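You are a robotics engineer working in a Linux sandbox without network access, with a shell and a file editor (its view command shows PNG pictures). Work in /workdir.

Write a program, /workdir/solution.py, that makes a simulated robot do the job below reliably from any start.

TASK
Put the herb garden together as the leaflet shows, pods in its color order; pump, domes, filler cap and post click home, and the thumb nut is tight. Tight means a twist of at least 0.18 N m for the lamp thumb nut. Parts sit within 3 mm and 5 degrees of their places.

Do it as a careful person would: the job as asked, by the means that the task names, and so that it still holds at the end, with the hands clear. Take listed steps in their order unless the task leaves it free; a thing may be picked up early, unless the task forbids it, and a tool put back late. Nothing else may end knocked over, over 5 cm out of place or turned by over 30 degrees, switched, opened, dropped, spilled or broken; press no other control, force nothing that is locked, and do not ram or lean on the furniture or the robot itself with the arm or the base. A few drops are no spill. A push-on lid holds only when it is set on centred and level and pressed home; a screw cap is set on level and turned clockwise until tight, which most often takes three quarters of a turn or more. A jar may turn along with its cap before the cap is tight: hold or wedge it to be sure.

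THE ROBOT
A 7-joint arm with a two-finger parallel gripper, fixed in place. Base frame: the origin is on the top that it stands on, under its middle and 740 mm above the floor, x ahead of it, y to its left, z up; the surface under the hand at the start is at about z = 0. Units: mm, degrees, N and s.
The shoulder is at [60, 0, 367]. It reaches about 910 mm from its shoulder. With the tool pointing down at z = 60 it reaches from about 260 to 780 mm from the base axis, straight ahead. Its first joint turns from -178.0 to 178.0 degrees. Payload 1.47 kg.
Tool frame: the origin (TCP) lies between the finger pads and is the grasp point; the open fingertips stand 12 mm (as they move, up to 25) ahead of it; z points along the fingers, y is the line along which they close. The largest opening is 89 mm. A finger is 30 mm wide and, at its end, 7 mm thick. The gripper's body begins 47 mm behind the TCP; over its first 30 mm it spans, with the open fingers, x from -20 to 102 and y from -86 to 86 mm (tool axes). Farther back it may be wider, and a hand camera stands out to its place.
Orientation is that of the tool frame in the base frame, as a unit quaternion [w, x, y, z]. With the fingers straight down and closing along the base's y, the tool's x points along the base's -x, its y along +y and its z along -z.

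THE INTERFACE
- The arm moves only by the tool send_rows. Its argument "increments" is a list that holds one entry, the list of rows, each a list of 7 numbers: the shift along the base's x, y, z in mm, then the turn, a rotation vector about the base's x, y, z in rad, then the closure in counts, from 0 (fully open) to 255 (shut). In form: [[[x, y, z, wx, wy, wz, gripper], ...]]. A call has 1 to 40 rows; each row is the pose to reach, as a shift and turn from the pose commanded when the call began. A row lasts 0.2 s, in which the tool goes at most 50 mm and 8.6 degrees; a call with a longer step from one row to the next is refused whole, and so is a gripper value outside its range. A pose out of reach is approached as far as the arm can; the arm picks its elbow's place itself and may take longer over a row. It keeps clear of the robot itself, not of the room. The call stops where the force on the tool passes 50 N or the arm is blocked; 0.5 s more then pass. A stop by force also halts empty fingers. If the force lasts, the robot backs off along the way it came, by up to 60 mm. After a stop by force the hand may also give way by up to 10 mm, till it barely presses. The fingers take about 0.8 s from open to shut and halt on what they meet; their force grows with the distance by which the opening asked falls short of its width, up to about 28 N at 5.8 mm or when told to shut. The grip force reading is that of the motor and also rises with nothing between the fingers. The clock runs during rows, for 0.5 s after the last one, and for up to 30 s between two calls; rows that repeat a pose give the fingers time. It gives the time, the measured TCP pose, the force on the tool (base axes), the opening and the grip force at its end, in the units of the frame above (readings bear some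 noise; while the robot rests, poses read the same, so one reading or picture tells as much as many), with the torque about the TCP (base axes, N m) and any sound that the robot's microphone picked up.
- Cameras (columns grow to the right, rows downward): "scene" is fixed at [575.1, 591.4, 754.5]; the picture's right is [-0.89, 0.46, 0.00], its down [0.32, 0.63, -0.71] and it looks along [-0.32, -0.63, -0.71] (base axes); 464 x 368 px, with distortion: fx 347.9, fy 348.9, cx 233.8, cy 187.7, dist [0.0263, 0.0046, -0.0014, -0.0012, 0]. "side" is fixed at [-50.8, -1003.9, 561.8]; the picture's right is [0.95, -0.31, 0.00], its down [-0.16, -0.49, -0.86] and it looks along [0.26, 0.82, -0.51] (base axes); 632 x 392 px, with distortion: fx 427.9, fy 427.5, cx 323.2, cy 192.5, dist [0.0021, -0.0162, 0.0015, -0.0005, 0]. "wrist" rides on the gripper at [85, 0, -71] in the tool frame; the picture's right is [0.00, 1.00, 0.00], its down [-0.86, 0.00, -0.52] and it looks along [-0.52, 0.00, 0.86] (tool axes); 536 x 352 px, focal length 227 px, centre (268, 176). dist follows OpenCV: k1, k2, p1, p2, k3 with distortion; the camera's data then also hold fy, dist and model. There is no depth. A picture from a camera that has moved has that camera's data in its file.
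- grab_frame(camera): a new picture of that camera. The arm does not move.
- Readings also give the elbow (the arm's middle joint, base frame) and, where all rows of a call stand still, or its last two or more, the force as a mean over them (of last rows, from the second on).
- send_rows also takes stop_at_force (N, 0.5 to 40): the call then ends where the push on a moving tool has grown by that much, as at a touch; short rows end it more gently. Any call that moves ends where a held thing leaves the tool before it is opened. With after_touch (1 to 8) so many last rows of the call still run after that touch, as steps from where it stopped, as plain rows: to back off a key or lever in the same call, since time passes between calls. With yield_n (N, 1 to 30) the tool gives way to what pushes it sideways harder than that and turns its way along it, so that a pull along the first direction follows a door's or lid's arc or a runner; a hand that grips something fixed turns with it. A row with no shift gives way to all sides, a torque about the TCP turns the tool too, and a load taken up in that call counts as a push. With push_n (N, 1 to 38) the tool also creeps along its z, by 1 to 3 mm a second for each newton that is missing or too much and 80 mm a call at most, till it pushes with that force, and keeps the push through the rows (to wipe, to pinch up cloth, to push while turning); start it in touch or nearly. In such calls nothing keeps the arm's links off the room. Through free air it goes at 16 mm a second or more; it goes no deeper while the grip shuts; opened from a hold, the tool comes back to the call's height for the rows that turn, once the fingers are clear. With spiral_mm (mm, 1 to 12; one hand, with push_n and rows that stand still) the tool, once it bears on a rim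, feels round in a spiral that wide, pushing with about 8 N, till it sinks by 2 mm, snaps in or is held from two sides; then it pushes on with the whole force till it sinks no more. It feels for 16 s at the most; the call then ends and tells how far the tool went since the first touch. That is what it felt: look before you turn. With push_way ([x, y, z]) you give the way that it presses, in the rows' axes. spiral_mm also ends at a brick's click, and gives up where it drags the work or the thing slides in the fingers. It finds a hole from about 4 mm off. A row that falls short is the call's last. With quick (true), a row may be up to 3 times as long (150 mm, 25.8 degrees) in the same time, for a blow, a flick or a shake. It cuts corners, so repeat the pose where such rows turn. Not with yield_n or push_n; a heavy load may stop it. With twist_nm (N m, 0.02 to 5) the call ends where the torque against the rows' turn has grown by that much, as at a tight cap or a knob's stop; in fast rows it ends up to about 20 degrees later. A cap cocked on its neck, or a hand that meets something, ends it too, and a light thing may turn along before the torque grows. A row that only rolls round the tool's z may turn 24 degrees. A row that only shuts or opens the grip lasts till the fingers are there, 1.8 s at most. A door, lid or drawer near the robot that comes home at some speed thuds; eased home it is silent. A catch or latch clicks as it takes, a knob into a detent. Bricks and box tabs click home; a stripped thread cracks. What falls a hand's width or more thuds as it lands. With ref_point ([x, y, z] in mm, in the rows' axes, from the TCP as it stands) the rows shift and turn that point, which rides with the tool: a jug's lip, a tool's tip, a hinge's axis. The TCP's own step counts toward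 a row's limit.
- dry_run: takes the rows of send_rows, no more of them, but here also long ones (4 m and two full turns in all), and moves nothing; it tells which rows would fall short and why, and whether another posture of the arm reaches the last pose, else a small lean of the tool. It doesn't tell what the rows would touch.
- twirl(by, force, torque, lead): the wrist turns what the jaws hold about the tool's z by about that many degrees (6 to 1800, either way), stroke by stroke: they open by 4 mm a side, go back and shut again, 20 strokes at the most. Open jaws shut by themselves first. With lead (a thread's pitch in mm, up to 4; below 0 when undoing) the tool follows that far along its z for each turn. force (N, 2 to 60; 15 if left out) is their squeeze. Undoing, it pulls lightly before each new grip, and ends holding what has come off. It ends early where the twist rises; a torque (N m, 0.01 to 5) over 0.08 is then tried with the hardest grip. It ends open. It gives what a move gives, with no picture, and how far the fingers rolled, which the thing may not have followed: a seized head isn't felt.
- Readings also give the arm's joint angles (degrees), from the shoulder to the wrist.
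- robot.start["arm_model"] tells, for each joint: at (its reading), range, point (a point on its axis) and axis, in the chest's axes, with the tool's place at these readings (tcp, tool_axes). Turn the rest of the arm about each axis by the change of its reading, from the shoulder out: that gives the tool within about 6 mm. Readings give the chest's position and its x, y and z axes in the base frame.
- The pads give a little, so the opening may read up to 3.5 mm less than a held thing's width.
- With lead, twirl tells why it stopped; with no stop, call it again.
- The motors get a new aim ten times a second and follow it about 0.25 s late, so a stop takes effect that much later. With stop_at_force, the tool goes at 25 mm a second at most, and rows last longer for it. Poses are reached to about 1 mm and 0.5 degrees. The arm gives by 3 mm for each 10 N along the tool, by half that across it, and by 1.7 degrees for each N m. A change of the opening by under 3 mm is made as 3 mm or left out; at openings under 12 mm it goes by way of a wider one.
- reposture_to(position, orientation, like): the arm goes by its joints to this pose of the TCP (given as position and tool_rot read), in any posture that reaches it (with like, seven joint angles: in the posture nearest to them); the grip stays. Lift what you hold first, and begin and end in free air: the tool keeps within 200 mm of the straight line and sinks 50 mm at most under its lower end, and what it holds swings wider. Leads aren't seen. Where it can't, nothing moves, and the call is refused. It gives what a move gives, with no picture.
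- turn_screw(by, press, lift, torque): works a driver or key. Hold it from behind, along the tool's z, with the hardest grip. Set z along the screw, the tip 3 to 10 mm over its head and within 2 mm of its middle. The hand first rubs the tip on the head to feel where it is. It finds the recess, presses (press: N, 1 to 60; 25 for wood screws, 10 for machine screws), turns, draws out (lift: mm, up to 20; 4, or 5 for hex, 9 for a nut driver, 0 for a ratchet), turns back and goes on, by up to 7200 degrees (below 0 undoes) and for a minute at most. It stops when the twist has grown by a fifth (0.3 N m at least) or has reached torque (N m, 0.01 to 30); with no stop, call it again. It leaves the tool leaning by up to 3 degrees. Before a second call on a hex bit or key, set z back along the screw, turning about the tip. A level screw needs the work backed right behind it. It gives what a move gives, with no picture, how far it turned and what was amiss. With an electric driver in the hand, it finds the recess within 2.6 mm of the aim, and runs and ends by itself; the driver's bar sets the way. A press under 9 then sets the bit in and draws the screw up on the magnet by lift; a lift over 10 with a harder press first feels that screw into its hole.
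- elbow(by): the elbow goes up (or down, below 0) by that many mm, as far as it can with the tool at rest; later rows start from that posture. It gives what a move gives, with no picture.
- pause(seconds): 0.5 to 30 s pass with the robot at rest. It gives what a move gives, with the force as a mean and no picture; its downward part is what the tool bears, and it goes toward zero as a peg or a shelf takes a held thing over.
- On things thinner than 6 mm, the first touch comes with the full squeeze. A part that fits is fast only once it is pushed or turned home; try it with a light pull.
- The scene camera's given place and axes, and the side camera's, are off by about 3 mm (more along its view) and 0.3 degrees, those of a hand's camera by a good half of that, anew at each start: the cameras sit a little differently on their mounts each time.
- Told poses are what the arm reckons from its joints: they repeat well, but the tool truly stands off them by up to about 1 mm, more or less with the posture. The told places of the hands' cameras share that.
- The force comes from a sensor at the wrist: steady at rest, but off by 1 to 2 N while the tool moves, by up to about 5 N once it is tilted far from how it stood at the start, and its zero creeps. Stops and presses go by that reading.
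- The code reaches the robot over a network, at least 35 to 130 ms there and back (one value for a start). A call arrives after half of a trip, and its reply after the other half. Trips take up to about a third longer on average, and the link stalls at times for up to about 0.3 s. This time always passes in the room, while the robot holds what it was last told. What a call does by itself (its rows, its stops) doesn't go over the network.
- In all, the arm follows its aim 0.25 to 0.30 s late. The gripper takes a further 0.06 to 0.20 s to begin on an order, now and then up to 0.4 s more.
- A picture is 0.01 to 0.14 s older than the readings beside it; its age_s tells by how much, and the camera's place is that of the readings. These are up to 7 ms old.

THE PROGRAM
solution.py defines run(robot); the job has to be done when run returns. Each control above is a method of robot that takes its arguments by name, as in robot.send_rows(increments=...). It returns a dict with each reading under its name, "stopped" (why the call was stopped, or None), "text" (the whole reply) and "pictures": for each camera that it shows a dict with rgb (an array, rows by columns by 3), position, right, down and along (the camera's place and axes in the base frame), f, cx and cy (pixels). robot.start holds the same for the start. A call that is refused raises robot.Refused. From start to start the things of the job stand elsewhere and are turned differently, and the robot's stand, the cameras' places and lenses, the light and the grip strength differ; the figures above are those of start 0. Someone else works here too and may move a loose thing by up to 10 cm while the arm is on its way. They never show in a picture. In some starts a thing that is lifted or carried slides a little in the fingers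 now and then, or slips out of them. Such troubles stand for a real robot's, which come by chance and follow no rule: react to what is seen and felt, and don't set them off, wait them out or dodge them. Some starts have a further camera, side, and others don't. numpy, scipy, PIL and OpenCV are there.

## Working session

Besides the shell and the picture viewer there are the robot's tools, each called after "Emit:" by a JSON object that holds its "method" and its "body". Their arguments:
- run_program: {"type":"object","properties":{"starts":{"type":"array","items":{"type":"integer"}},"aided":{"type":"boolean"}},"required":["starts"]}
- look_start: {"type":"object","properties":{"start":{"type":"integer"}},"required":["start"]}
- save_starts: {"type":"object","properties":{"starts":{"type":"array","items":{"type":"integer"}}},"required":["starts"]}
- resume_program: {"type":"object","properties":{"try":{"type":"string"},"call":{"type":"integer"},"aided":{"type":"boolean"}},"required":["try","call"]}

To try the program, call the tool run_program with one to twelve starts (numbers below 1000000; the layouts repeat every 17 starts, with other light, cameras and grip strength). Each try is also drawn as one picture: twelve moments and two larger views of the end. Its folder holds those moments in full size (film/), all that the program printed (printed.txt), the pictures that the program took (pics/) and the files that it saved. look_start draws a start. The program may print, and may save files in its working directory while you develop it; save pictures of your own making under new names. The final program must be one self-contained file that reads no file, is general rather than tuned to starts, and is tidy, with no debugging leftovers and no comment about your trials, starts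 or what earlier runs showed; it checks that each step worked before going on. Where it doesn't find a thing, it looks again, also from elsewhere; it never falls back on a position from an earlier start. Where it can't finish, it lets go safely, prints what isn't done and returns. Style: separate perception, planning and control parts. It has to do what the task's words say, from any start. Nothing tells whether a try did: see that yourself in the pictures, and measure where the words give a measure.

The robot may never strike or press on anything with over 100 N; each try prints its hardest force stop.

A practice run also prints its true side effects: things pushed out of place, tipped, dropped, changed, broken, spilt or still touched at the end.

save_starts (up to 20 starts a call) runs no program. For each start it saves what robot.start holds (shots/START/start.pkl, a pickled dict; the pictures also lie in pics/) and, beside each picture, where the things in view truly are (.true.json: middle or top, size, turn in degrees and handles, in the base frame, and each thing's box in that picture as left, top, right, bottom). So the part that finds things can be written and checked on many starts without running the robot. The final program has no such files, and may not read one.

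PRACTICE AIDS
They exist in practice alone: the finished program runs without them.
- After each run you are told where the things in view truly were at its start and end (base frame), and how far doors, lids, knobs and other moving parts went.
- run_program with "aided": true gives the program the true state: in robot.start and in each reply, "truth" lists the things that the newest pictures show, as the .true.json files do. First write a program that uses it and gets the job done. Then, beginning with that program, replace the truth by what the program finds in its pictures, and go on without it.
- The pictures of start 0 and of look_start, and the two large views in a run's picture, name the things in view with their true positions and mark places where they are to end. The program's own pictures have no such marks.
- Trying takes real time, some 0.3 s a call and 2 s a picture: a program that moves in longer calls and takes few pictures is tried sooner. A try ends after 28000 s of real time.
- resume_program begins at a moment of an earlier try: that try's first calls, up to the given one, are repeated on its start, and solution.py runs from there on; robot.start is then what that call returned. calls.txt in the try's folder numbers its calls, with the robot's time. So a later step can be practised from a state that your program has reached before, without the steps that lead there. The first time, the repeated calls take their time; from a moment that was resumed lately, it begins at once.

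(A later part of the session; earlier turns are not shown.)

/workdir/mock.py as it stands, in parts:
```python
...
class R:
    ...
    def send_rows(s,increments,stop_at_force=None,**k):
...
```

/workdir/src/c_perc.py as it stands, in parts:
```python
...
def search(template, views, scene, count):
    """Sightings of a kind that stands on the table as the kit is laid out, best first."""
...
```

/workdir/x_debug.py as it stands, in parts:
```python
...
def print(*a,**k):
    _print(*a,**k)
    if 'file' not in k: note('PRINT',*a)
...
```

```bash
cd /workdir && grep -n "plan post" runs/035_start72/log.txt; awk '/plan post/{f=1} f' runs/035_start72/log.txt | grep -v "cand pic" | cut -c1-200 | head -150
```

```text
220:[1034 1339] plan post ('0.0 tilt 0 at', [411.0, -350.0], '', 'lean 0')
285:[1434 1807] plan post ('4.2 tilt 56 at', [329.0, 249.0], '', 'lean 89')
[1034 1339] plan post ('0.0 tilt 0 at', [411.0, -350.0], '', 'lean 0')
[1040 1342]   swing off [-6.  0.  7. -0. -1.  0.  0.]
[1041 1343]   sight pic 103 post m0.16 s0.51 n75 d [ 0.4 -3. ] 0.9
[1042 1344]   sight pic 104 post m0.15 s0.50 n75 d [-0.5 -0.1] 2.0
[1047 1347]   feel True off [-0.1 -0.6 -0.3] z210.7 F[ 0.  0. -0.] w36.1 
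[1049 1348]   grasp z210.7 F[0. 0. 0.] w20.0 
[1055 1354]   slide [ 0.8 -0.3 -2.8] [-0.1 -1.4  0. ] s0.65 n107
[1055 1355]   garden pic 107 True s0.51 n1023 tank [1.6 1.3] 0.2 base [1.6 1.3]
[1059 1359]   feel True off [ 0.3  0.  -0.2] z261.3 F[ 0. -0. -1.] w20.0 
[1063 1366]   feel False off [-0.1  0.1 36.8] z256.6 F[ 0. -0. -0.] w20.0 : the force on the
[1080 1407]   push 9 {'spiral_mm': 5} moved [ 5.2 -2.9 -1.7] z254.9 F[-0.  2.  7.] w20.0 
[1081 1409] PRINT post: the part stops 32 mm above its seat
[1088 1417]   slide [ 0.7 -0.5 -0.2] [-0.1 -0.3  0.1] s0.54 n104
[1088 1417]   garden pic 109 True s0.54 n932 tank [ 0.3 -1.7] -0.2 base [ 0.3 -1.7]
[1092 1421]   feel True off [ 1.2 -0.2 -0.1] z258.8 F[ 0. -0. -1.] w20.0 
[1096 1427]   feel False off [-0.  -0.4 40.3] z257.5 F[ 0. -0.  0.] w20.0 : the force on the
[1114 1470]   push 9 {'spiral_mm': 5} moved [ 4.5 -2.7 -1.4] z256.1 F[-2.  1.  4.] w20.0 
[1114 1473] PRINT post: the part stops 36 mm above its seat
[1122 1482]   slide [ 1.9 -5.   0.1] [-1.8 -0.5 -0. ] s0.45 n105
[1128 1487]   feel True off [-0.4  0.3 -0. ] z188.6 F[ 0. -0. -1.] w20.0 
[1132 1491]   feel False off [ 1.1  0.6 10.1] z170.7 F[ 0. -0.  0.] w20.0 : the force on the
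[1147 1503]   garden pic 113 True s0.57 n1094 tank [-1.  -0.2] -0.1 base [-1.  -0.2]
[1147 1503]  look_for post [420.  195.  101.8]
[1162 1514]   garden pic 116 True s0.58 n732 tank [-0.9 -0.5] -0.1 base [-0.9 -0.5]
[1162 1517]   find_again holder True [-2.3 -2.6  0. ]
[1162 1517]   sight pic 116 post m0.08 s0.00 n0 d [0. 0.] 0.0
[1175 1529]   swing off [-6. -0.  6.  0.  1. -0. -1.]
[1187 1550]   find_again holder True [1.8 3.2 0. ]
[1187 1550]   sight pic 124 post m0.01 s0.09 n186 d [ 1.  -0.1] 0.8
[1219 1574]   swing off [ 7. -0. -7. -0.  1.  0. -1.]
[1241 1609]   find_again holder True [ 0.2 -0.3  0. ]
[1241 1609]   sight pic 132 post m0.01 s0.08 n286 d [-0.1  0.4] 1.0
[1275 1636]   swing off [-7.  0.  7. -0. -1.  0.  1.]
[1301 1678]   find_again holder True [0.3 0.2 0. ]
[1301 1678]   sight pic 142 post m0.00 s0.07 n398 d [-0.3  0.3] 1.3
[1360 1724]   swing off [-8.  0.  8. -0. -1.  0.  1.]
[1369 1734]   swing off [ 9.  0. -9. -0.  0. -0. -0.]
[1395 1769]   find_again holder True [-0.  -0.4 -0. ]
[1395 1769]   sight pic 154 post m0.01 s0.06 n325 d [-1.4  0.5] 0.1
[1434 1805]  looked; lack []
[1434 1807] plan post ('4.2 tilt 56 at', [329.0, 249.0], '', 'lean 89')
[1448 1814]   sight pic 158 post m0.83 s0.46 n61 d [ 2.  -0.7] 4.4
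[1454 1817]   feel True off [-1.  -0.5 -0. ] z30.9 F[ 0. -0. -0.] w36.3 
[1457 1819]   grasp z31.1 F[ 0. -1.  1.] w20.0 
[1466 1829]   slide [-0.3  0.6  0.2] [-0.   0.1 -0. ] s0.57 n38
[1466 1830]   garden pic 161 True s0.49 n597 tank [0.3 3. ] 0.4 base [0.3 3. ]
[1470 1834]   feel True off [ 0.3 -0.1 -0.5] z250.1 F[ 1. -0. -1.] w20.0 
[1475 1841]   feel False off [ 0.2 -0.3 16.7] z225.6 F[ 0. -0. -0.] w20.0 : the force on the
[1476 1843]   feel False off [ 0.6  0.  13.6] z225.5 F[ 0. -0.  1.] w20.0 : the force on the
[1482 1856]   bear 22.0 k5.5 moved [-0.6  0.2  0.1] [[1,0,3],[1,0,6],[0,2,12],[0,0,15],[0,2,18],[0,0,20],[1,-1,1]]
[1482 1856] PRINT post: the part stops 14 mm above its seat
[1489 1865]   slide [ 2.6 -0.1 -0.5] [-0.1 -0.8  0. ] s0.66 n38
[1489 1866]   garden pic 163 True s0.50 n361 tank [ 2.2 -3.7] -0.9 base [ 2.2 -3.7]
[1493 1869]   feel True off [ 0.2 -0.3 -0.5] z250.7 F[ 0. -0. -1.] w20.0 
[1499 1877]   feel False off [ 0.1  0.3 16.4] z225.9 F[ 0. -0.  1.] w20.0 : the force on the
[1500 1879]   feel False off [ 0.4 -0.9 13.2] z225.7 F[ 1. -0.  0.] w20.0 : the force on the
[1506 1893]   bear 22.0 k5.8 moved [-0.3  0.1 -0.1] [[1,0,3],[0,-1,6],[0,-1,9],[0,-1,12],[0,0,15],[0,0,21],[1,0,1]]
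[1506 1893] PRINT post: the part stops 13 mm above its seat
[1514 1903]   slide [-0.5  0.6  0.4] [ 0.2  0.1 -0. ] s0.71 n36
[1519 1908]   feel True off [ 0.2 -0.2  1.1] z181.4 F[ 0. -1. -1.] w20.0 
[1522 1910]   feel False off [ 0.5  0.5 21.2] z173.5 F[ 0. -0.  0.] w20.0 : the force on the
[1522 1910] PRINT post: the part meets something on its way down
[1531 1919]   swing off [-8.  0.  9.  0.  0. -0.  0.]
[1532 1921]   slide [ 2.7  0.9 -1.3] [ 0.3 -0.9 -0. ] s0.58 n34
[1538 1925]   feel True off [-0.3  0.1 -0.2] z182.0 F[ 0. -0. -1.] w20.0 
[1541 1928]   feel False off [ 0.4  0.1 20.1] z174.3 F[ 0. -0.  0.] w20.0 : the force on the
[1554 1938]   garden pic 169 True s0.56 n1089 tank [-1.7  0.4] 0.6 base [-1.7  0.4]
[1554 1938]  look_for post [420.  195.  101.8]
[1569 1948]   garden pic 172 True s0.57 n735 tank [-1.  -0.2] -0.1 base [-1.  -0.2]
[1569 1952]   find_again holder True [-2.5 -2.9  0. ]
[1569 1952]   sight pic 172 post m0.13 s0.00 n0 d [0. 0.] 0.0
[1594 1984]   find_again holder True [2.  3.4 0. ]
[1594 1984]   sight pic 180 post m0.01 s0.09 n187 d [ 1.1 -0.1] 0.7
[1632 2016]   swing off [ 46.   0. -46.   0.  -1.  -0.   1.]
[1646 2042]   find_again holder True [-0.1 -0.4  0. ]
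[1646 2042]   sight pic 188 post m0.01 s0.09 n287 d [ 0.1 -1.1] -1.5
[1681 2069]   swing off [-26.  -0.  26.  -0.  -1.   0.   0.]
[1706 2108]   find_again holder True [ 0.3  0.4 -0. ]
[1706 2109]   sight pic 198 post m0.00 s0.07 n402 d [-0.9 -1.3] -0.1
[1753 2145]   swing off [-13.   0.  13.   0.  -1.  -0.   1.]
[1792 2192]   find_again holder True [ 0.1 -0.5 -0. ]
[1792 2192]   sight pic 210 post m0.01 s0.07 n328 d [-1. -1.] 1.0
[1833 2221]   swing off [-6.  0.  6. -0. -1. -0.  1.]
[1838 2228]   swing off [-14.   0.  14.   0.  -1.  -0.   1.]
[1852 2242]  looked; lack ['post']
[1852 2242] PRINT post: no part for it can be found and reached
[1852 2242]  look_for post None
[1874 2264]   find_again holder True [0.1 0.5 0. ]
[1874 2264]   sight pic 224 post m0.00 s0.08 n181 d [ 0.3 -0.1] 1.2
[1906 2300]   find_again holder True [-0.1 -0.2  0. ]
[1906 2300]   sight pic 229 post m0.00 s0.09 n283 d [-1.  -1.4] -0.7
[1936 2321]   swing off [-7. -0.  7.  0. -1.  0.  1.]
[1960 2358]   find_again holder True [ 0.   0.2 -0. ]
[1960 2358]   sight pic 239 post m0.00 s0.06 n382 d [-0.3  0.2] 1.0
[2036 2432]   find_again holder True [ 0.1 -0.4 -0. ]
[2036 2432]   sight pic 248 post m0.01 s0.07 n332 d [-1.1 -1.6] 0.6
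[2069 2457]   swing off [-18.  -0.  18.   0.  -1.   0.   1.]
[2091 2479]  looked; lack ['post']
[2091 2479] PRINT post: no part for it can be found and reached
[2091 2479]  look_for post None
[2108 2489]   swing off [-6.  0.  6.  0.  1. -0. -1.]
[2113 2500]   find_again holder True [-0.   0.2  0. ]
[2113 2501]   sight pic 262 post m0.00 s0.09 n180 d [ 1.3 -0.2] 1.3
[2141 2535]   find_again holder True [-0.  -0.3  0. ]
[2141 2535]   sight pic 267 post m0.00 s0.08 n280 d [1.1 0.1] 0.9
[2195 2599]   find_again holder True [0.  0.2 0. ]
[2195 2599]   sight pic 277 post m0.00 s0.07 n383 d [-0.1  0.3] 1.6
[2228 2626]   swing off [-9.  0.  9. -0. -1.  0.  1.]
[2264 2674]   find_again holder True [-0.  -0.4  0. ]
[2264 2675]   sight pic 286 post m0.01 s0.06 n327 d [-0.2  0.8] 1.0
[2264 2684]  looked; lack ['post']
[2264 2684] PRINT post: no part for it can be found and reached
[2264 2684]  look_for post None
[2305 2716]   find_again holder True [0.3 0.4 0. ]
[2305 2716]   sight pic 294 post m0.00 s0.09 n179 d [ 1.3 -0.1] 0.7
[2335 2750]   find_again holder True [-0.1 -0.3  0. ]
[2335 2750]   sight pic 299 post m0.01 s0.08 n281 d [-1.2 -1.3] -1.6
[2375 2780]   swing off [-16.   0.  16.  -0.   0.   0.  -0.]
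[2389 2807]   find_again holder True [-0.1  0.3  0. ]
[2389 2807]   sight pic 309 post m0.00 s0.08 n382 d [-1.2 -0. ] 0.2
[2472 2884]   find_again holder True [-0.  -0.4  0. ]
[2472 2884]   sight pic 321 post m0.01 s0.05 n327 d [-0.3  0.2] 0.8
[2506 2907]   swing off [-11.  -0.  11.   0.  -1.  -0.   1.]
[2516 2913]   swing off [ 7. -0. -7.  0.  1. -0. -0.]
[2518 2918]  looked; lack ['post']
[2518 2918] PRINT post: no part for it can be found and reached
[2518 2918]  look_for post None
[2538 2940]   find_again holder True [0.2 0.7 0. ]
[2538 2940]   sight pic 332 post m0.00 s0.09 n184 d [-0.9 -0.1] 1.2
[2569 2975]   find_again holder True [-0.1 -0.3  0. ]
[2569 2975]   sight pic 337 post m0.01 s0.08 n284 d [-1.   0.9] 2.2
[2606 3001]   swing off [-13.   0.  13.  -0.  -1.   0.   1.]
[2624 3039]   find_again holder True [-0.1  0.1  0. ]
[2624 3039]   sight pic 347 post m0.00 s0.07 n385 d [-0.2  0.9] 2.0
[2697 3112]   find_again holder True [ 0.1 -0.3  0. ]
[2697 3112]   sight pic 356 post m0.01 s0.05 n325 d [-0.1  0.9] 1.2
[2755 3157]   swing off [ 8. -0. -8. -0.  0.  0. -0.]
[2756 3162]  looked; lack ['post']
[2756 3162] PRINT post: no part for it can be found and reached
[2756 3162]  look_for post None
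[2775 3185]   find_again holder True [0.1 0.4 0. ]
[2775 3185]   sight pic 370 post m0.00 s0.09 n180 d [ 1.3 -0.3] 0.7
[2807 3223]   find_again holder True [-0.2 -0.2  0. ]
[2807 3223]   sight pic 375 post m0.00 s0.09 n283 d [-1.1  0.2] 0.9
[2865 3289]   find_again holder True [-0.1  0.2  0. ]
[2865 3290]   sight pic 385 post m0.00 s0.06 n172 d [0.1 0.6] 0.0
[2950 3373]   find_again holder True [-0.1 -0.2  0. ]
[2950 3373]   sight pic 397 post m0.01 s0.09 n132 d [-0.6  0.9] 0.8
[2983 3398]   swing off [-6.  0.  6. -0. -1.  0.  1.]
[2991 3403]   swing off [-8. -0.  8.  0. -1. -0.  0.]
```

```bash
cd /workdir && cat build.py && cp solution.py backup/solution_035.py && cp -r src backup/src_035 && cat > solution.py <<'EOF'
import numpy as np
def run(robot):
    r=robot.start
    def show(k,r): print(k,np.round(r['time'],1),np.round(r['position'],1),np.round(r['tool_rot'],3),np.round(r['joint angles'],1),np.round(r['force'],1),r.get('stopped'),r.get('heard'))
    show('start',r)
    g=float(np.interp(14,(0,19.6,36.4,88.8),(255,200,150,0)))
    for k in range(9):
        r=robot.send_rows(increments=[[[0,0,-(i+1),0,0,0,g] for i in range(3)]],stop_at_force=5)
        show(k,r)
        if r.get('stopped'): break
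EOF
```

```text
import sys,glob
parts=[f for f in sorted(glob.glob('/workdir/src/*.py')) if not (len(sys.argv)>1 and '/g_' in f and 'nojob' in sys.argv)]
s=''.join(open(f).read() for f in parts)
for a in sys.argv[1:]:
    if a.endswith('.py'): s+='\n\n'+open(a).read()
open('/workdir/solution.py','w').write(s); print(len(s.split('\n')),'lines')
```

Emit:
{"method": "resume_program", "body": {"try": "035_start68", "call": 92}}

```text
start 68: the program ran to its end; ended at 196 s after 9 calls; force stops 0; side effects: none; picture: runs/036_start68/film.png
truly, at the start (base frame, mm): herb garden tank middle [250.0, -92.0, 44.0], turned -84.0 degrees; planting deck middle [315.0, 165.0, 18.0], turned 0.0 degrees; grow basket middle [-5.0, -373.0, 29.0], turned -31.0 degrees; basil seed pod middle [396.0, -467.0, 32.0], turned 131.0 degrees; grow basket middle [165.0, -299.0, 29.0], turned -177.0 degrees; chive seed pod middle [558.0, -347.0, 32.0], turned -111.0 degrees; grow basket middle [129.0, -492.0, 29.0], turned -76.0 degrees; dill seed pod middle [62.0, -473.0, 32.0], turned 69.0 degrees; grow basket middle [222.0, -417.0, 29.0], turned 53.0 degrees; thyme seed pod middle [137.0, -605.0, 32.0], turned 112.0 degrees; water gauge middle [397.0, -383.0, 57.0], turned -94.0 degrees; grow lamp middle [438.0, -95.0, 12.0], turned -95.0 degrees; water pump middle [101.0, -229.0, 20.0], turned -152.0 degrees; grow dome middle [203.0, 290.0, 19.0], turned -69.0 degrees; grow dome middle [314.0, 334.0, 19.0], turned -168.0 degrees; grow dome middle [435.0, 313.0, 19.0], turned 102.0 degrees
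truly, at the end (base frame, mm): herb garden tank middle [250.0, -92.0, 44.0], turned -84.0 degrees; planting deck middle [315.0, 165.0, 18.0], turned 0.0 degrees; grow basket middle [-5.0, -373.0, 29.0], turned -31.0 degrees; basil seed pod middle [396.0, -467.0, 32.0], turned 131.0 degrees; grow basket middle [165.0, -299.0, 29.0], turned -177.0 degrees; chive seed pod middle [558.0, -347.0, 32.0], turned -111.0 degrees; grow basket middle [129.0, -492.0, 29.0], turned -76.0 degrees; dill seed pod middle [62.0, -473.0, 32.0], turned 69.0 degrees; grow basket middle [222.0, -417.0, 29.0], turned 53.0 degrees; thyme seed pod middle [137.0, -605.0, 32.0], turned 112.0 degrees; water gauge middle [397.0, -383.0, 57.0], turned -94.0 degrees; grow lamp middle [438.0, -95.0, 12.0], turned -95.0 degrees; water pump middle [229.0, -94.0, 32.0], turned -84.0 degrees; grow dome middle [203.0, 290.0, 19.0], turned -69.0 degrees; grow dome middle [314.0, 334.0, 19.0], turned -168.0 degrees; grow dome middle [435.0, 313.0, 19.0], turned 102.0 degrees
start 185.4 [229.2 -95.1  88.6] [0.002 0.999 0.051 0.001] [ 18.9 -17.5 -73.1 177.9 -67.7  18.1   7.2] [-0.1  0.2  0. ] None None
0 186.6 [229.1 -94.3  85.5] [0.002 0.999 0.051 0.001] [ 20.7 -14.7 -74.3 177.8 -67.5  15.4   7.6] [-0.2  0.2  0.1] None None
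1 187.8 [229.2 -94.1  82.4] [0.002 0.999 0.052 0.002] [ 22.9 -11.6 -75.8 177.7 -66.6  12.2   7.5] [-0.2  0.3  0. ] None None
2 189.0 [229.  -94.1  79.1] [0.002 0.999 0.052 0.002] [ 25.6  -8.3 -77.5 177.7 -64.8   9.    6.7] [-0.2  0.2  0.1] None None
3 190.1 [228.7 -94.5  76.5] [0.002 0.999 0.051 0.001] [ 28.2  -5.5 -79.1 178.  -62.    6.1   5. ] [-0.2  0.4  0.1] None None
4 191.3 [229.  -94.6  73.1] [0.002 0.999 0.052 0.001] [ 33.4  -1.5 -81.3 178.9 -52.9   1.9  -1. ] [-0.1  0.1  0.1] None None
5 192.5 [229.3 -94.2  70.1] [0.001 0.999 0.052 0.001] [ 36.1   0.5 -79.2 180.4 -38.4  -0.8 -10.6] [-0.1  0.1  0.2] None None
6 193.7 [228.8 -94.1  68.3] [0.002 0.999 0.051 0.001] [ 29.6   1.1 -67.8 181.4 -24.6  -2.3 -19.5] [-0.4  0.2  0. ] None None
7 195.1 [228.8 -94.1  68.3] [0.002 0.999 0.052 0.001] [ 29.5   1.1 -67.7 181.5 -24.4  -2.3 -19.8] [-0.1  0.1  0.1] None None
8 196.4 [228.8 -94.   68.3] [0.002 0.999 0.052 0.001] [ 29.4   1.1 -67.6 181.5 -24.3  -2.3 -19.8] [-0.2  0.1  0. ] None None
```

```bash
cd /workdir && for d in runs/03[2-5]_start*; do echo "== $d"; awk '/plan post/{f=1} /plan lamp/{f=0} f' $d/log.txt | grep -E "plan|slide|garden pic|feel False|push|PRINT|bear" | head -${N:-9} | cut -c13-120 | sed 's/ : the force on the//; s/F\[[^]]*\]//; s/w20.0//' | grep -vE "^  bear|feel False off.* [2-6]\.[0-9]\] z" ; done 2>/dev/null | cut -c1-100
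```

```text
== runs/032_start48
== runs/033_start48
== runs/034_start52
== runs/034_start53
plan post ('0.0 tilt 0 at', [432.0, -519.0], '', 'lean 0')
  slide [ 0.1  0.4 -1.2] [ 0.5  0.  -0. ] s0.72 n66
  garden pic 89 True s0.55 n461 tank [-0.1 -0.9] -0.2 base [-0.1 -0.9]
== runs/034_start54
plan post ('0.0 tilt 0 at', [596.0, -21.0], '', 'lean 0')
  slide [ 0.5 -1.8  0. ] [-0.6 -0.2 -0. ] s0.72 n52
  garden pic 79 True s0.60 n449 tank [-0.5 -0.2] -0.1 base [-0.5 -0.2]
  garden pic 80 True s0.60 n542 tank [ 0.2 -0.1] -0.0 base [ 0.2 -0.1]
== runs/034_start55
== runs/034_start56
plan post ('0.0 tilt 0 at', [693.0, -90.0], '', 'lean 0')
  slide [ 0.8  0.7 -2.1] [ 0.9 -1.   0. ] s0.69 n58
  garden pic 82 True s0.62 n485 tank [ 0.4 -0.7] -0.7 base [ 0.4 -0.7]
  garden pic 83 True s0.60 n597 tank [ 0.1 -0.1] -0.0 base [ 0.1 -0.1]
== runs/034_start57
plan post ('0.0 tilt 0 at', [420.0, -412.0], '', 'lean 0')
  slide [0. 0. 0.] [0. 0. 0.] s0.77 n54
  garden pic 78 True s0.55 n463 tank [-0.3  1.4] 0.2 base [-0.3  1.4]
== runs/034_start58
== runs/034_start59
plan post ('0.0 tilt 0 at', [414.0, -495.0], '', 'lean 0')
  slide [-0.9 -1.   0.5] [-0.2 -0.1  0. ] s0.67 n54
  garden pic 98 True s0.64 n449 tank [-0.7 -0.4] -0.1 base [-0.7 -0.4]
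  garden pic 99 True s0.64 n536 tank [0.3 0.2] -0.0 base [0.3 0.2]
== runs/034_start60
== runs/034_start61
plan post ('0.7 tilt 12 at', [399.0, -454.0], '', 'lean 0')
  slide [ 1.2 -8.1 -0.6] [-2.8 -0.4  0.1] s0.75 n55
  garden pic 97 True s0.47 n295 tank [ 0.5 -0.2] -0.0 base [ 0.5 -0.2]
  feel False off [ 0.4 -0.1 38.7] z255.8  
  push 9 {'spiral_mm': 5} moved [ 2.8  4.2 -1. ] z254.8   
PRINT post: the part stops 35 mm above its seat
  slide [8.3 0.3 0.9] [-0.1 -2.7  0.2] s0.76 n55
  garden pic 98 True s0.59 n401 tank [-0.5  0.3] -0.0 base [-0.5  0.3]
  feel False off [ 0.1 -1.  39. ] z254.6  
== runs/034_start62
plan post ('0.0 tilt 0 at', [625.0, -20.0], '', 'lean 0')
  slide [3.4 2.  0.7] [ 1.1 -1.4 -0.1] s0.73 n53
  garden pic 111 True s0.52 n499 tank [ 0.2 -1.9] -0.3 base [ 0.2 -1.9]
  garden pic 112 True s0.50 n613 tank [-0.1  0.8] 0.0 base [-0.1  0.8]
== runs/034_start63
plan post ('0.0 tilt 0 at', [396.0, -469.0], '', 'lean 0')
  slide [ 0.5 -5.5 -0.5] [-1.8 -0.1 -0. ] s0.64 n36
  garden pic 109 True s0.53 n447 tank [ 0.5 -0.7] -0.2 base [ 0.5 -0.7]
  feel False off [ 0.  -0.6 38.8] z256.8  
  push 9 {'spiral_mm': 5} moved [ 2.8  5.  -1.3] z255.5   
PRINT post: the part stops 35 mm above its seat
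  slide [ 4.5 -2.8  0.4] [-0.9 -1.7 -0. ] s0.74 n37
  garden pic 110 True s0.52 n488 tank [ 0.2 -0. ] -0.0 base [ 0.2 -0. ]
  feel False off [-0.4  0.1 38.2] z255.3  
== runs/035_start64
plan post ('0.0 tilt 0 at', [405.0, -444.0], '', 'lean 0')
  slide [-0.4  0.1  0. ] [-0.1  0.1  0. ] s0.70 n105
  garden pic 96 True s0.61 n950 tank [-0.2  0.1] -0.2 base [-0.2  0.1]
== runs/035_start65
plan post ('0.0 tilt 0 at', [395.0, -503.0], '', 'lean 0')
  slide [0.7 2.4 0.3] [ 0.8 -0.2  0.1] s0.74 n105
  garden pic 104 True s0.57 n936 tank [-0. -0.] -0.1 base [-0. -0.]
== runs/035_start66
plan post ('0.0 tilt 0 at', [400.0, -455.0], '', 'lean 0')
  slide [-2.4 -1.7  0.5] [-0.3  0.7  0. ] s0.51 n95
  garden pic 104 True s0.49 n1023 tank [0.3 0.2] -0.1 base [0.3 0.2]
  garden pic 105 True s0.45 n599 tank [ 0.1 -0.2] -0.1 base [ 0.1 -0.2]
== runs/035_start67
plan post ('0.0 tilt 0 at', [403.0, -333.0], '', 'lean 0')
  slide [-0.6 -0.5 -0.2] [-0.1  0.1 -0. ] s0.62 n105
  garden pic 112 True s0.68 n920 tank [ 0.5 -0.6] -0.2 base [ 0.5 -0.6]
  feel False off [ 0.8  0.2 39.3] z257.0  w20.1
   reply None stopped in row 8: it sank and bears again, or is held from two sides; the commanded po
  push 9 {'spiral_mm': 5} moved [  1.9  -2.7 -34.9] z222.1  w20.1 : it sank and bear
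== runs/035_start68
plan post ('0.3 tilt 0 at', [402.0, -319.0], '', 'lean 0')
  slide [ 0.5  2.  -0.1] [ 0.7 -0.2  0. ] s0.69 n102
  garden pic 117 True s0.67 n892 tank [-0.2 -0.6] -0.2 base [-0.2 -0.6]
  feel False off [ 0.  -0.9 39.4] z257.0  
  push 9 {'spiral_mm': 5} moved [ 6.2  0.9 -1. ] z256.0   
PRINT post: the part stops 35 mm above its seat
  slide [ 0.1  1.2 -0.3] [ 0.6 -0.4 -0.1] s0.50 n105
  garden pic 119 True s0.64 n903 tank [-0.  -0.2] 0.0 base [-0.  -0.2]
== runs/035_start72
plan post ('0.0 tilt 0 at', [411.0, -350.0], '', 'lean 0')
  slide [ 0.8 -0.3 -2.8] [-0.1 -1.4  0. ] s0.65 n107
  garden pic 107 True s0.51 n1023 tank [1.6 1.3] 0.2 base [1.6 1.3]
  feel False off [-0.1  0.1 36.8] z256.6  
  push 9 {'spiral_mm': 5} moved [ 5.2 -2.9 -1.7] z254.9   
PRINT post: the part stops 32 mm above its seat
  slide [ 0.7 -0.5 -0.2] [-0.1 -0.3  0.1] s0.54 n104
  garden pic 109 True s0.54 n932 tank [ 0.3 -1.7] -0.2 base [ 0.3 -1.7]
  feel False off [-0.  -0.4 40.3] z257.5  
== runs/035_start75
plan post ('0.1 tilt 0 at', [411.0, -318.0], '', 'lean 0')
  slide [0.8 1.8 0.1] [ 0.7 -0.1  0. ] s0.54 n90
  garden pic 107 True s0.58 n976 tank [0.9 1.2] 0.3 base [0.9 1.2]
  feel False off [ 0.2  0.5 40.9] z258.3  w20.1
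   reply None stopped in row 8: it sank and bears again, or is held from two sides; the commanded po
  push 9 {'spiral_mm': 5} moved [ -3.5   0.6 -34.8] z223.5  w20.1 : it sank and bear
  garden pic 108 True s0.56 n572 tank [-0.2  0.3] 0.1 base [-0.2  0.3]
  feel False off [ 0.3 -0.6  7.1] z280.7  w0.0
== runs/035_start77
plan post ('0.6 tilt 0 at', [433.0, -453.0], '', 'lean 0')
  slide [-0.7 -0.4 -0.9] [-0.1  1.1 -0. ] s0.64 n113
  garden pic 95 True s0.56 n924 tank [0.9 0.4] -0.1 base [0.9 0.4]
  feel False off [-0.3 -0.3 38.6] z256.2  w20.2
   reply None stopped in row 8: it sank and bears again, or is held from two sides; the commanded po
  push 9 {'spiral_mm': 5} moved [ -1.6  -2.2 -35.5] z220.7  w20.2 : it sank and bear
  garden pic 96 True s0.57 n542 tank [0.  0.3] -0.1 base [0.  0.3]
```

```bash
cd /workdir && cat src/c_scene.py
```

```text
# ---- The whole scene --------------------------------------------------------

def table_outline(views):
    """Corners of the wooden top that the views show."""
    step, line = 10.0, np.arange(-1100.0, 1100.0, 10.0)
    places = np.stack(np.meshgrid(line, line, [0.0]), axis=-1)[:, :, 0]
    wood, seen = np.zeros((2, len(line), len(line)))
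    for view in views:
        index = view.index(places)
        wood += view.fit_of(("wood",))[index]
        seen += view.open[index]
    mask = cv2.morphologyEx((wood > 0.5 * seen).astype(np.uint8), cv2.MORPH_OPEN, np.ones((5, 5), np.uint8))
    patches = cv2.findContours(mask, cv2.RETR_EXTERNAL, cv2.CHAIN_APPROX_SIMPLE)[0]
    if not patches:
        return None
    largest = max(map(cv2.contourArea, patches))
    outline = np.vstack([patch for patch in patches if cv2.contourArea(patch) > 0.25 * largest])
    return cv2.boxPoints(cv2.minAreaRect(outline)) * step + line[0]


def sides_of(corners):
    """Middle, inward normal and length of each side of a convex outline."""
    for a, b in zip(corners, np.roll(corners, 1, axis=0)):
        normal = unit(np.array([a[1] - b[1], b[0] - a[0]]))
        yield (a + b) / 2, normal * np.sign((corners.mean(axis=0) - a) @ normal), np.linalg.norm(b - a)


class Scene:
    """What is known of the table: the fixtures, the loose parts, and the parts that are built in."""

    def __init__(self, outline):
        self.outline = outline
        self.top, self.stand = Thing(TABLE, np.eye(4)), Thing(STAND, np.eye(4))
        long_sides = sorted(sides_of(outline), key=lambda side: -side[2])[:2]
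        middle, normal, _ = max(long_sides, key=lambda side: -side[0] @ side[1])
        wall = Thing(WALL, upright(*(middle + 5 * normal), 0, np.degrees(np.arctan2(normal[0], -normal[1]))))
        self.fixtures, self.loose, self.built = [self.top, self.stand, wall], [], []
        self.shunned = []       # tool poses at which something has gone wrong

    @property
    def things(self):
        return self.fixtures + self.loose + self.built

    @property
    def blinds(self):
        """The things that may hide others."""
        return [thing for thing in self.things if thing.kind not in (TABLE, WALL)]

    def without(self, part):
        """The scene less one part."""
        rest = copy.copy(self)
        rest.loose, rest.built = ([thing for thing in things if thing is not part] for things in (self.loose, self.built))
        return rest

    def all_of(self, kind):
        return [thing for thing in self.things if thing.kind is kind]

    def loose_of(self, kind):
        return [part for part in self.loose if part.kind is kind]

    def first(self, kind):
        return next(iter(self.all_of(kind)), None)

    def lacking(self, kinds=tuple(KIT)):
        return [kind for kind in kinds if len(self.all_of(kind)) < KIT[kind]]

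    def add(self, thing):
        if thing.kind is TANK:
            self.built.insert(0, thing)
        else:
            (self.loose if thing.kind.bands else self.fixtures).append(thing)
        if thing.kind is LEAFLET:
            self.fixtures.append(Thing(LEAFLET_PROP, thing.pose @ inverse(LEAFLET.stance)))

    def on_table(self, places, margin=0.0):
        """Which places lie inside the table's outline by at least the margin."""
        return np.all([(places[:, :2] - middle) @ normal > margin for middle, normal, _ in sides_of(self.outline)], axis=0)

    def vacant(self, places):
        """Those of some places that lie on the table, and that no known thing stands on."""
        places = places[self.on_table(places, 5)]
        free = np.ones(len(places), bool)
        for thing in self.blinds:
            if thing.kind not in (RACK, HOLDER, *IN_HOLDER):
                near = free & (np.linalg.norm(places[:, :2] - thing.middle[:2], axis=1) < thing.kind.radius + 3)
                free[near] = thing.distance(places[near] + 8 * UP) > 3
        return places[free]


def credible(sighting):
    return sighting.match > 0.5 and sighting.fit.support > 0.3 and sighting.score > 1.08


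def nearness(a, b):
    """Distance between two things; below 0 where they claim the same room."""
    return min(other.distance(carry(one.pose, one.kind.skin)).min() for one, other in ((a, b), (b, a)))


def gather(scene, kinds, views):
    """Looks for what the scene lacks of some kinds, standing on the table, and adds the most credible sightings."""
    sightings, added = [], []
    for kind in scene.lacking(kinds):
        sightings += search(template_of(kind), views, scene, KIT[kind] - len(scene.all_of(kind)) + 3)
    for sighting in sorted(filter(credible, sightings), key=lambda sighting: -sighting.score):
        if scene.lacking([sighting.thing.kind]) and all(nearness(sighting.thing, thing) > -2 for thing in added):
            added.append(sighting.thing)
            scene.add(sighting.thing)


def best_of(kind, frames, views, others):
    """The one of some rough poses at which a kind lies best on the pictures' edges, with its support."""
    things = [Thing(kind, frame) for frame in frames]
    fits = [align([one], views_of(one, views), others, level_frame(one), level_doubt(one, 4, 5)) for one in things]
    return max(((fit.support, thing) for fit, thing in zip(fits, things)), key=lambda pair: pair[0], default=(0, None))


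def find_rack(scene, views):
    """Finds the rack, which is as wooden as the table, by its row of dark holes."""
    holes = [hole.thing.pose[:2, 3] for hole in search(template_of(RACK_HOLE), views, scene, 14) if hole.score > 1]
    frames, pitch = [], RACK_PLACES[1] - RACK_PLACES[0]
    for a, b in itertools.combinations(holes, 2):
        if abs(np.linalg.norm(b - a) - pitch) < 4:
            heading = np.degrees(np.arctan2(*(b - a)[::-1]))
            frames += [upright(*a, 0, heading) @ upright(-x, 0) for x in RACK_PLACES[:3]]
    support, rack = best_of(RACK, frames, views, scene.blinds)
    if support > 0.3:
        scene.add(rack)


def find_holder(scene, views):
    """Finds the gauge by its orange top, the post by its shiny top nearby, and the holder under the two."""
    best, found, post = 1.3, (), template_of(POST)
    for gauge in search(template_of(GAUGE), views, scene, 4)[:2]:
        frames = [gauge.thing.pose @ upright(0, 0, 0, yaw) @ inverse(IN_HOLDER[GAUGE]) for yaw in range(0, 360, 3)]
        places = np.array([frame[:3, 3] for frame in frames])
        matches = post.match(places, 0, post.sights(places, views, scene.blinds))
        frame = frames[matches.argmax()]
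        group = [Thing(HOLDER, frame), Thing(POST, frame @ IN_HOLDER[POST]), gauge.thing]
        fit = align(group, views, scene.blinds, gauge.thing.pose, (1, 1, 0, 0, 0, 6))
        if gauge.score + matches.max() + fit.support > best:
            best, found = gauge.score + matches.max() + fit.support, group
    for thing in found:
        scene.add(thing)


def find_again(scene, group, views, held=()):
    """Follows a rigid group of things that may have been shoved some way; tells whether the views show it."""
    others = [*(thing for thing in scene.blinds if thing not in group), *held]
    centre, best, motion = pose(group[0].middle), 0.33, None
    for (x, y, _), yaw in itertools.product(grid_of(np.zeros(3), 120, 40), (0, -20, 20)):
        start = centre @ upright(x, y, 0, yaw) @ inverse(centre)
        large = [Thing(thing.kind, start @ thing.pose) for thing in group if thing.kind.radius > 60]
        fit = align(large, views, others, level_frame(large[0]), (24, 24, 0, 0, 0, 11))
        if fit.count > 40 and fit.support > best:
            best, motion = fit.support, large[0].pose @ inverse(group[0].pose)
    for thing in group if motion is not None else ():
        thing.pose = motion @ thing.pose
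    return motion is not None


def look_in_holder(scene, views):
    """Finds the gauge or the post back in the holder, wherever that has got to."""
    holder = scene.first(HOLDER)
    inside = [part for part in scene.loose if part.kind in IN_HOLDER and holder.distance(part.pose[None, :3, 3])[0] < 0]
    if find_again(scene, [holder, *inside], views):
        for kind in scene.lacking(IN_HOLDER):
            sighting = sight_again(scene, Thing(kind, holder.pose @ IN_HOLDER[kind]), views, 2.0)
            if present(sighting):
                scene.add(sighting.thing)


def rest_on_rack(scene, part, views):
    """A part that stands in one of the rack's holes stands on the rack's floor."""
    for rack in scene.all_of(RACK):
        if part.pose[2, 3] < 1 and part.stands and rack.distance(part.pose[None, :3, 3] + 15 * UP)[0] < 0:
            part.pose = raised(part.pose, RACK_FLOOR)
            align([part], views_of(part, views), scene.blinds, level_frame(part), level_doubt(part, 5, 0))


def read_order(views, leaflet):
    """The pods' colours from left to right as the leaflet draws them, or None if they can't be made out."""
    shifts = grid_of(np.zeros(3), 7, 1.0)
    spots = carry(leaflet.pose, shifts[:, None, None] + LEAFLET_PODS[:, None] + grid_of(np.zeros(3), 2, 1.0))
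    best, order = 0.45, None
    for view in views:
        index = view.index(spots)
        fits = {colour: view.fit_of((colour,))[index].mean(axis=2) for colour in POD_COLOURS}
        for colours in itertools.permutations(POD_COLOURS):
            each = np.array([fits[colour][:, place] for place, colour in enumerate(colours)])
            score = (0.5 * each.mean(axis=0) + 0.5 * np.sort(each, axis=0)[1]).max()
            if score > best:
                best, order = score, colours
    return order


def read_table(scene, views):
    """Adds to the scene what it lacks and the views show standing on the table."""
    gather(scene, LARGE, views)
    if scene.lacking([HOLDER]):
        find_holder(scene, views)
    known = list(scene.loose)
    gather(scene, SMALL, views)
    if scene.lacking([RACK]):
        find_rack(scene, views)
    for part in scene.loose:
        if part not in known:
            rest_on_rack(scene, part, views)


# ---- Measuring again from close by ------------------------------------------

@functools.lru_cache(maxsize=None)
def fine_skin(kind):
    """Points close together on a kind, and the paint of each; the mouths of holes have none."""
    points, paints = kind.shape.skin(3.0)
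    for x, y, radius, _ in kind.shape.bores:
        paints[np.hypot(points[:, 0] - x, points[:, 1] - y) < radius + 2] = None
    return points, paints


def paint_share(thing, views, others):
    """How much of what the views should show of a thing has its paints."""
    points, coats = fine_skin(thing.kind)
    every = len(points) // 1200 + 1
    points, coats, fits = carry(thing.pose, points[::every]), coats[::every], [np.zeros(1)]
    for view in views:
        shown = view.shows(points) & ~hidden_by([thing, *others], thing, points, view.eye)
        fits += [view.fit_of((coat,))[view.index(points[shown & (coats == coat)])] for coat in set(coats) - {None}]
    return float(np.concatenate(fits).mean())


def sight_again(scene, thing, views, shift=4.0):
    """A new sighting of a thing near the place where it is known to be."""
    others, seen = [other for other in scene.blinds if other is not thing], Thing(thing.kind, thing.pose)
    fit = align([seen], views, others, level_frame(seen), level_doubt(seen, shift, shift))
    return Sighting(seen, paint_share(seen, views, others), fit)


def present(sighting, plain=0.75):
    """Whether a sighting bears out that a thing is where it was thought to be. Where its paints match plainly,
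    fewer of its edges have to."""
    painted = sighting.match > 0.2 or sighting.thing.kind is POST
    return painted and sighting.fit.support > (0.3 if sighting.match > plain else 0.42)


def measure_garden(scene, base, point, views, held=(), shift=4.0):
    """Measures the built-in parts as one, then the base that takes the next part at a point.
    Tells whether the views bear out where they are."""
    others = [*(thing for thing in scene.blinds if thing not in scene.built), *held]
    before = [thing.pose for thing in scene.built]
    fit = align(scene.built, views, others, pose(point), (shift, shift, 0, 0, 0, shift / 3))
    if fit.support < 0.25 or fit.count < 20:
        for thing, frame in zip(scene.built, before):
            thing.pose = frame
        return fit.count < 20
    if base is not scene.built[0]:
        align([base], views, others + scene.built, pose(point), (1, 1, 0, 0, 0, 0.4 if base.kind is DECK else 0))
    return True


def locate_garden(scene, point, views):
    """Measures the garden near a point, and seeks it round about if it is not where it was."""
    if not measure_garden(scene, scene.built[0], point, views):
        find_again(scene, scene.built, views)


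def seated(scene, part, views):
    """Whether the views show a built-in part in its seat, and the deck lying level there."""
    locate_garden(scene, part.middle, views)
    if part.kind is DECK:
        seen = Thing(DECK, part.pose)
        align([seen], views, [thing for thing in scene.blinds if thing is not part], level_frame(seen), (2, 2, 4, 5, 2, 1))
        if lean_of(seen.pose) > 2.2:
            return False
    return present(sight_again(scene, part, views, 2.0))


class Load:
    """A part in the fingers: the pose at which it was gripped, and its edges as the camera saw them then."""

    def __init__(self, part, grip, view, others):
        self.kind, self.grip, self.origin = part.kind, grip, part.pose
        self.attempts = self.refusals = 0       # how often it was offered to its seat, and could not be set down
        self.in_hand = self.gripped = inverse(view.tool) @ part.pose
        self.gripped[1, 3] -= (self.gripped @ grip.frame)[1, 3]
        seen = self.thing(view.tool)
        align([seen], [view], others, self._pads(view), (1.5, 0.5, 1.5, 0.5, 1.5, 0.5))
        self.likeness = likeness_of(seen, view, others)

    @staticmethod
    def _pads(view):
        """A frame between the pads whose y is the closing line and whose z points up."""
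        closing = view.tool[:3, 1]
        across = unit(np.cross(closing, UP))
        return pose(carry(view.tool, (0, 0, 12)), np.c_[across, closing, np.cross(across, closing)])

    def thing(self, tool):
        return Thing(self.kind, tool @ self.in_hand)

    def follow(self, views):
        """Takes in how the part has slid since it was gripped. The more it would have had to move, and the less
        that goes with its weight, the better the views have to show it."""
        pads, views = inverse(views[0].tool) @ self._pads(views[0]), [view.from_tool() for view in views]
        foot, offsets = self.gripped[:3, 3], carry(inverse(pads) @ self.gripped, self.kind.skin)
        swing = np.degrees(1.5 / np.hypot(offsets[:, 0], offsets[:, 2]).max())
        guesses = [(0, 0, (0.8, 0.4, 0.8, 0.3, swing, 0.3))]
        guesses += [(sink, 0, (0.8, 0.5, 5, 2 * swing + 2, swing, 0.3)) for sink in (4, 12, 19)]
        guesses += [(sink, pivot, (3, 0.5, 6, 1.5, 7, 0.3)) for sink in (0, 10) for pivot in (0, -13, 13)]
        best, slide = 0.25, np.eye(4)
        for sink, pivot, doubt in guesses:
            seen = Thing(self.likeness, pads @ nudge((0, 0, -sink, 0, pivot, 0)) @ inverse(pads))
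            support = align([seen], views, [], pads, doubt).support
            x, y, z = (carry(seen.pose, foot) - foot) @ pads[:3, :3]
            score = support - 0.025 * np.hypot(x, y) - max(0.02 * z, -0.005 * z)
            if score > best:
                best, slide = score, seen.pose
        ray = unit(pads[:3, 3] - views[0].eye)      # a small slide along this line hardly shows, and is left out
        doubtful = np.clip((slide @ pads - pads)[:3, 3] @ ray, -1.2, 1.2) * ray
        self.in_hand = shifted(slide, -doubtful) @ self.gripped
```

```bash
cd /workdir && cat > t78.py <<'EOF'
import glob,re,sys,collections
tot=collections.Counter(); out=collections.defaultdict(list)
for f in sorted(sum([glob.glob('/workdir/runs/%s/log.txt'%p) for p in sys.argv[1:]],[])):
    kind=None
    for l in open(f):
        m=re.search(r'\] plan (.+?) \(',l)
        if m: kind=re.sub(r'^\w+ pod','pod',re.sub(r' \d','',m.group(1)))
        if 'grasp' in l: tot[kind]+=1
        m=re.search(r'spiral_mm.*moved \[([^\]]*)\]',l)
        if m: out[kind].append(f.split('/')[-2][-2:]+':'+','.join(m.group(1).split()))
for k in tot: print(k,tot[k],len(out[k]),' '.join(out[k]))
EOF
python3 t78.py '034_*' '035_*'; grep -n "def close" -A6 src/b_geom.py; grep -n "def apart" -A6 src/b_geom.py; grep -n "POST\b" src/b_kit.py; grep -n "^TANK" -A12 src/b_kit.py; grep -n "^LAMP" -A8 src/b_kit.py;  grep -n "^GAUGE" -A5 src/b_kit.py
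```

```text
pump 22 1 72:-4.8,-0.6,-6.1
deck 17 0 
basket 67 0 
pod 68 0 
dome 70 26 53:-0.1,-0.7,-17.1 54:-1.7,-1.8,-10.9 54:0.2,-0.2,-15.7 56:-1.,1.1,-14.2 57:0.,0.5,-13.8 59:-0.1,-1.1,-11. 61:2.,0.6,-11.4 61:-3.2,-0.8,-6.4 61:-1.,0.1,-7.1 61:-2.2,-2.5,-12.2 62:1.,-0.6,-11.9 62:-0.9,-2.,-13.3 62:0.4,0.8,-10.1 62:0.5,-1.5,-10.8 63:-0.6,-1.3,-12.9 66:-1.7,1.8,-11.5 66:-2.3,-1.7,-11.4 66:2.1,3.8,-10.4 66:1.1,0.8,-13.4 67:-0.2,-0.2,-13.3 68:0.6,0.3,-10.8 68:-0.9,3.1,-7.4 72:-0.2,-3.9,-14.6 72:-4.7,6.1,-14.4 75:-2.3,1.5,-11.6 75:-0.4,0.4,-12.5
gauge 16 4 57:-0.4,2.6,-59.4 59:2.4,-0.2,-59.7 68:1.1,-1.8,-59.9 72:-5.4,1.1,-0.3
filler cap 16 1 62:-1.2,-0.2,-6.7
post 21 11 61:2.8,4.2,-1. 61:4.3,3.6,-1.5 63:2.8,5.,-1.3 63:4.1,3.5,-1.6 63:-2.1,2.9,-17.1 67:1.9,-2.7,-34.9 68:6.2,0.9,-1. 72:5.2,-2.9,-1.7 72:4.5,-2.7,-1.4 75:-3.5,0.6,-34.8 77:-1.6,-2.2,-35.5
lamp 17 4 57:-1.5,0.7,-20.8 62:9.6,10.2,-20.2 66:-0.8,1.1,-20.6 77:-0.8,0.5,-21.
thumb nut 19 0 
77:def close(a, b, tolerance):
78-    """Whether two poses lie within a tolerance (mm, and half as many degrees) of each other."""
79-    error = inverse(a) @ b
80-    return max(np.linalg.norm(error[:3, 3]), 2 * np.degrees(np.linalg.norm(rotvec(error[:3, :3])))) < tolerance
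81-
82-
83-def span(low, high, step):
72:def apart(a, b):
73-    """Level distance between two poses."""
74-    return float(np.linalg.norm(a[:2, 3] - b[:2, 3]))
75-
76-
77-def close(a, b, tolerance):
78-    """Whether two poses lie within a tolerance (mm, and half as many degrees) of each other."""
211:POST = Kind("post", post_shape(), 90, [(0, 20, 0, 0, 144, 167)], [(0, 20, 0, 0, 95, 120)], [("y", 90)], upright(0, 0, 42))
225:       DOME: 4, CAP: 1, NUT: 1, GAUGE: 1, POST: 1, RACK: 1, HOLDER: 1}
227:IN_HOLDER = {POST: POST.stance, GAUGE: upright(65, 0) @ GAUGE.stance}
197:TANK = Kind("tank", tank_shape())
198-DECK = Kind("deck", deck_shape(), bands=[(heading, 12, 0, FRONT_ROW, 16, 35) for heading in (0, 180)])
199-LAMP = Kind("lamp", lamp_shape(), bands=[(heading, 32, 0, 0, 4, 24) for heading in (90, 270)])
200-PUMP = Kind("pump", pump_shape(), 180, [(0, 36, 0, 0, 15, 30), (90, 52, 0, 0, 12, 30)],
201-            [(0, 36, 0, 0, 4, 24), (90, 52, 0, 0, 4, 24)], [("x", 90), ("y", 90), ("x", 145)])
202-BASKET = Kind("basket", basket_shape(), 0, [(0, 40, 0, 0, 46.5, 57)], [(0, 34, 0, 0, 12, 30)], [("y", 79), ("y", 180)])
203-PODS = {colour: Kind(colour + " pod", pod_shape(colour), 0, [(0, 30, 0, 0, 54.5, 64)], [(0, 27, 0, 0, 20, 40)],
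204-                     [("y", 85.4), ("y", 180)]) for colour in POD_COLOURS}
205-DOME = Kind("dome", dome_shape(), 0, [(0, 47, 0, 0, 6, 24)], [], [("y", 90), ("y", 180)])
206-CAP = Kind("filler cap", cap_shape(), 0, [(0, 32, 0, 0, 10.5, 22)], [(0, 32, 0, 0, 8.8, 15)],
207-           [("y", 90), ("y", 57.4), ("y", 180)])
208-NUT = Kind("thumb nut", nut_shape(), 0, [(0, 30, 0, 0, 4, 18)], [(0, 30, 0, 0, 1, 10), (0, 30, 0, 0, 11, 19)],
209-           [("y", 90), ("y", 180)])
199:LAMP = Kind("lamp", lamp_shape(), bands=[(heading, 32, 0, 0, 4, 24) for heading in (90, 270)])
200-PUMP = Kind("pump", pump_shape(), 180, [(0, 36, 0, 0, 15, 30), (90, 52, 0, 0, 12, 30)],
201-            [(0, 36, 0, 0, 4, 24), (90, 52, 0, 0, 4, 24)], [("x", 90), ("y", 90), ("x", 145)])
202-BASKET = Kind("basket", basket_shape(), 0, [(0, 40, 0, 0, 46.5, 57)], [(0, 34, 0, 0, 12, 30)], [("y", 79), ("y", 180)])
203-PODS = {colour: Kind(colour + " pod", pod_shape(colour), 0, [(0, 30, 0, 0, 54.5, 64)], [(0, 27, 0, 0, 20, 40)],
204-                     [("y", 85.4), ("y", 180)]) for colour in POD_COLOURS}
205-DOME = Kind("dome", dome_shape(), 0, [(0, 47, 0, 0, 6, 24)], [], [("y", 90), ("y", 180)])
206-CAP = Kind("filler cap", cap_shape(), 0, [(0, 32, 0, 0, 10.5, 22)], [(0, 32, 0, 0, 8.8, 15)],
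207-           [("y", 90), ("y", 57.4), ("y", 180)])
210:GAUGE = Kind("gauge", gauge_shape(), 0, [(0, 15, 0, 0, 74, 98)], [], [("y", 85.5)], upright(0, 0, 8))
211-POST = Kind("post", post_shape(), 90, [(0, 20, 0, 0, 144, 167)], [(0, 20, 0, 0, 95, 120)], [("y", 90)], upright(0, 0, 42))
212-HOLDER = Kind("holder", holder_shape())
213-RACK = Kind("rack", rack_shape(), 180)
214-RACK_HOLE = Kind("hole", Shape().painted("hole").cone(13, 29.5, 13, 30).ring(13, 30), 0)
215-LEAFLET = Kind("leaflet", Shape().painted("print").box(*LEAFLET_SIZE, -3, 0).frame(*LEAFLET_SIZE, 0, counts=(30, 24)),
```

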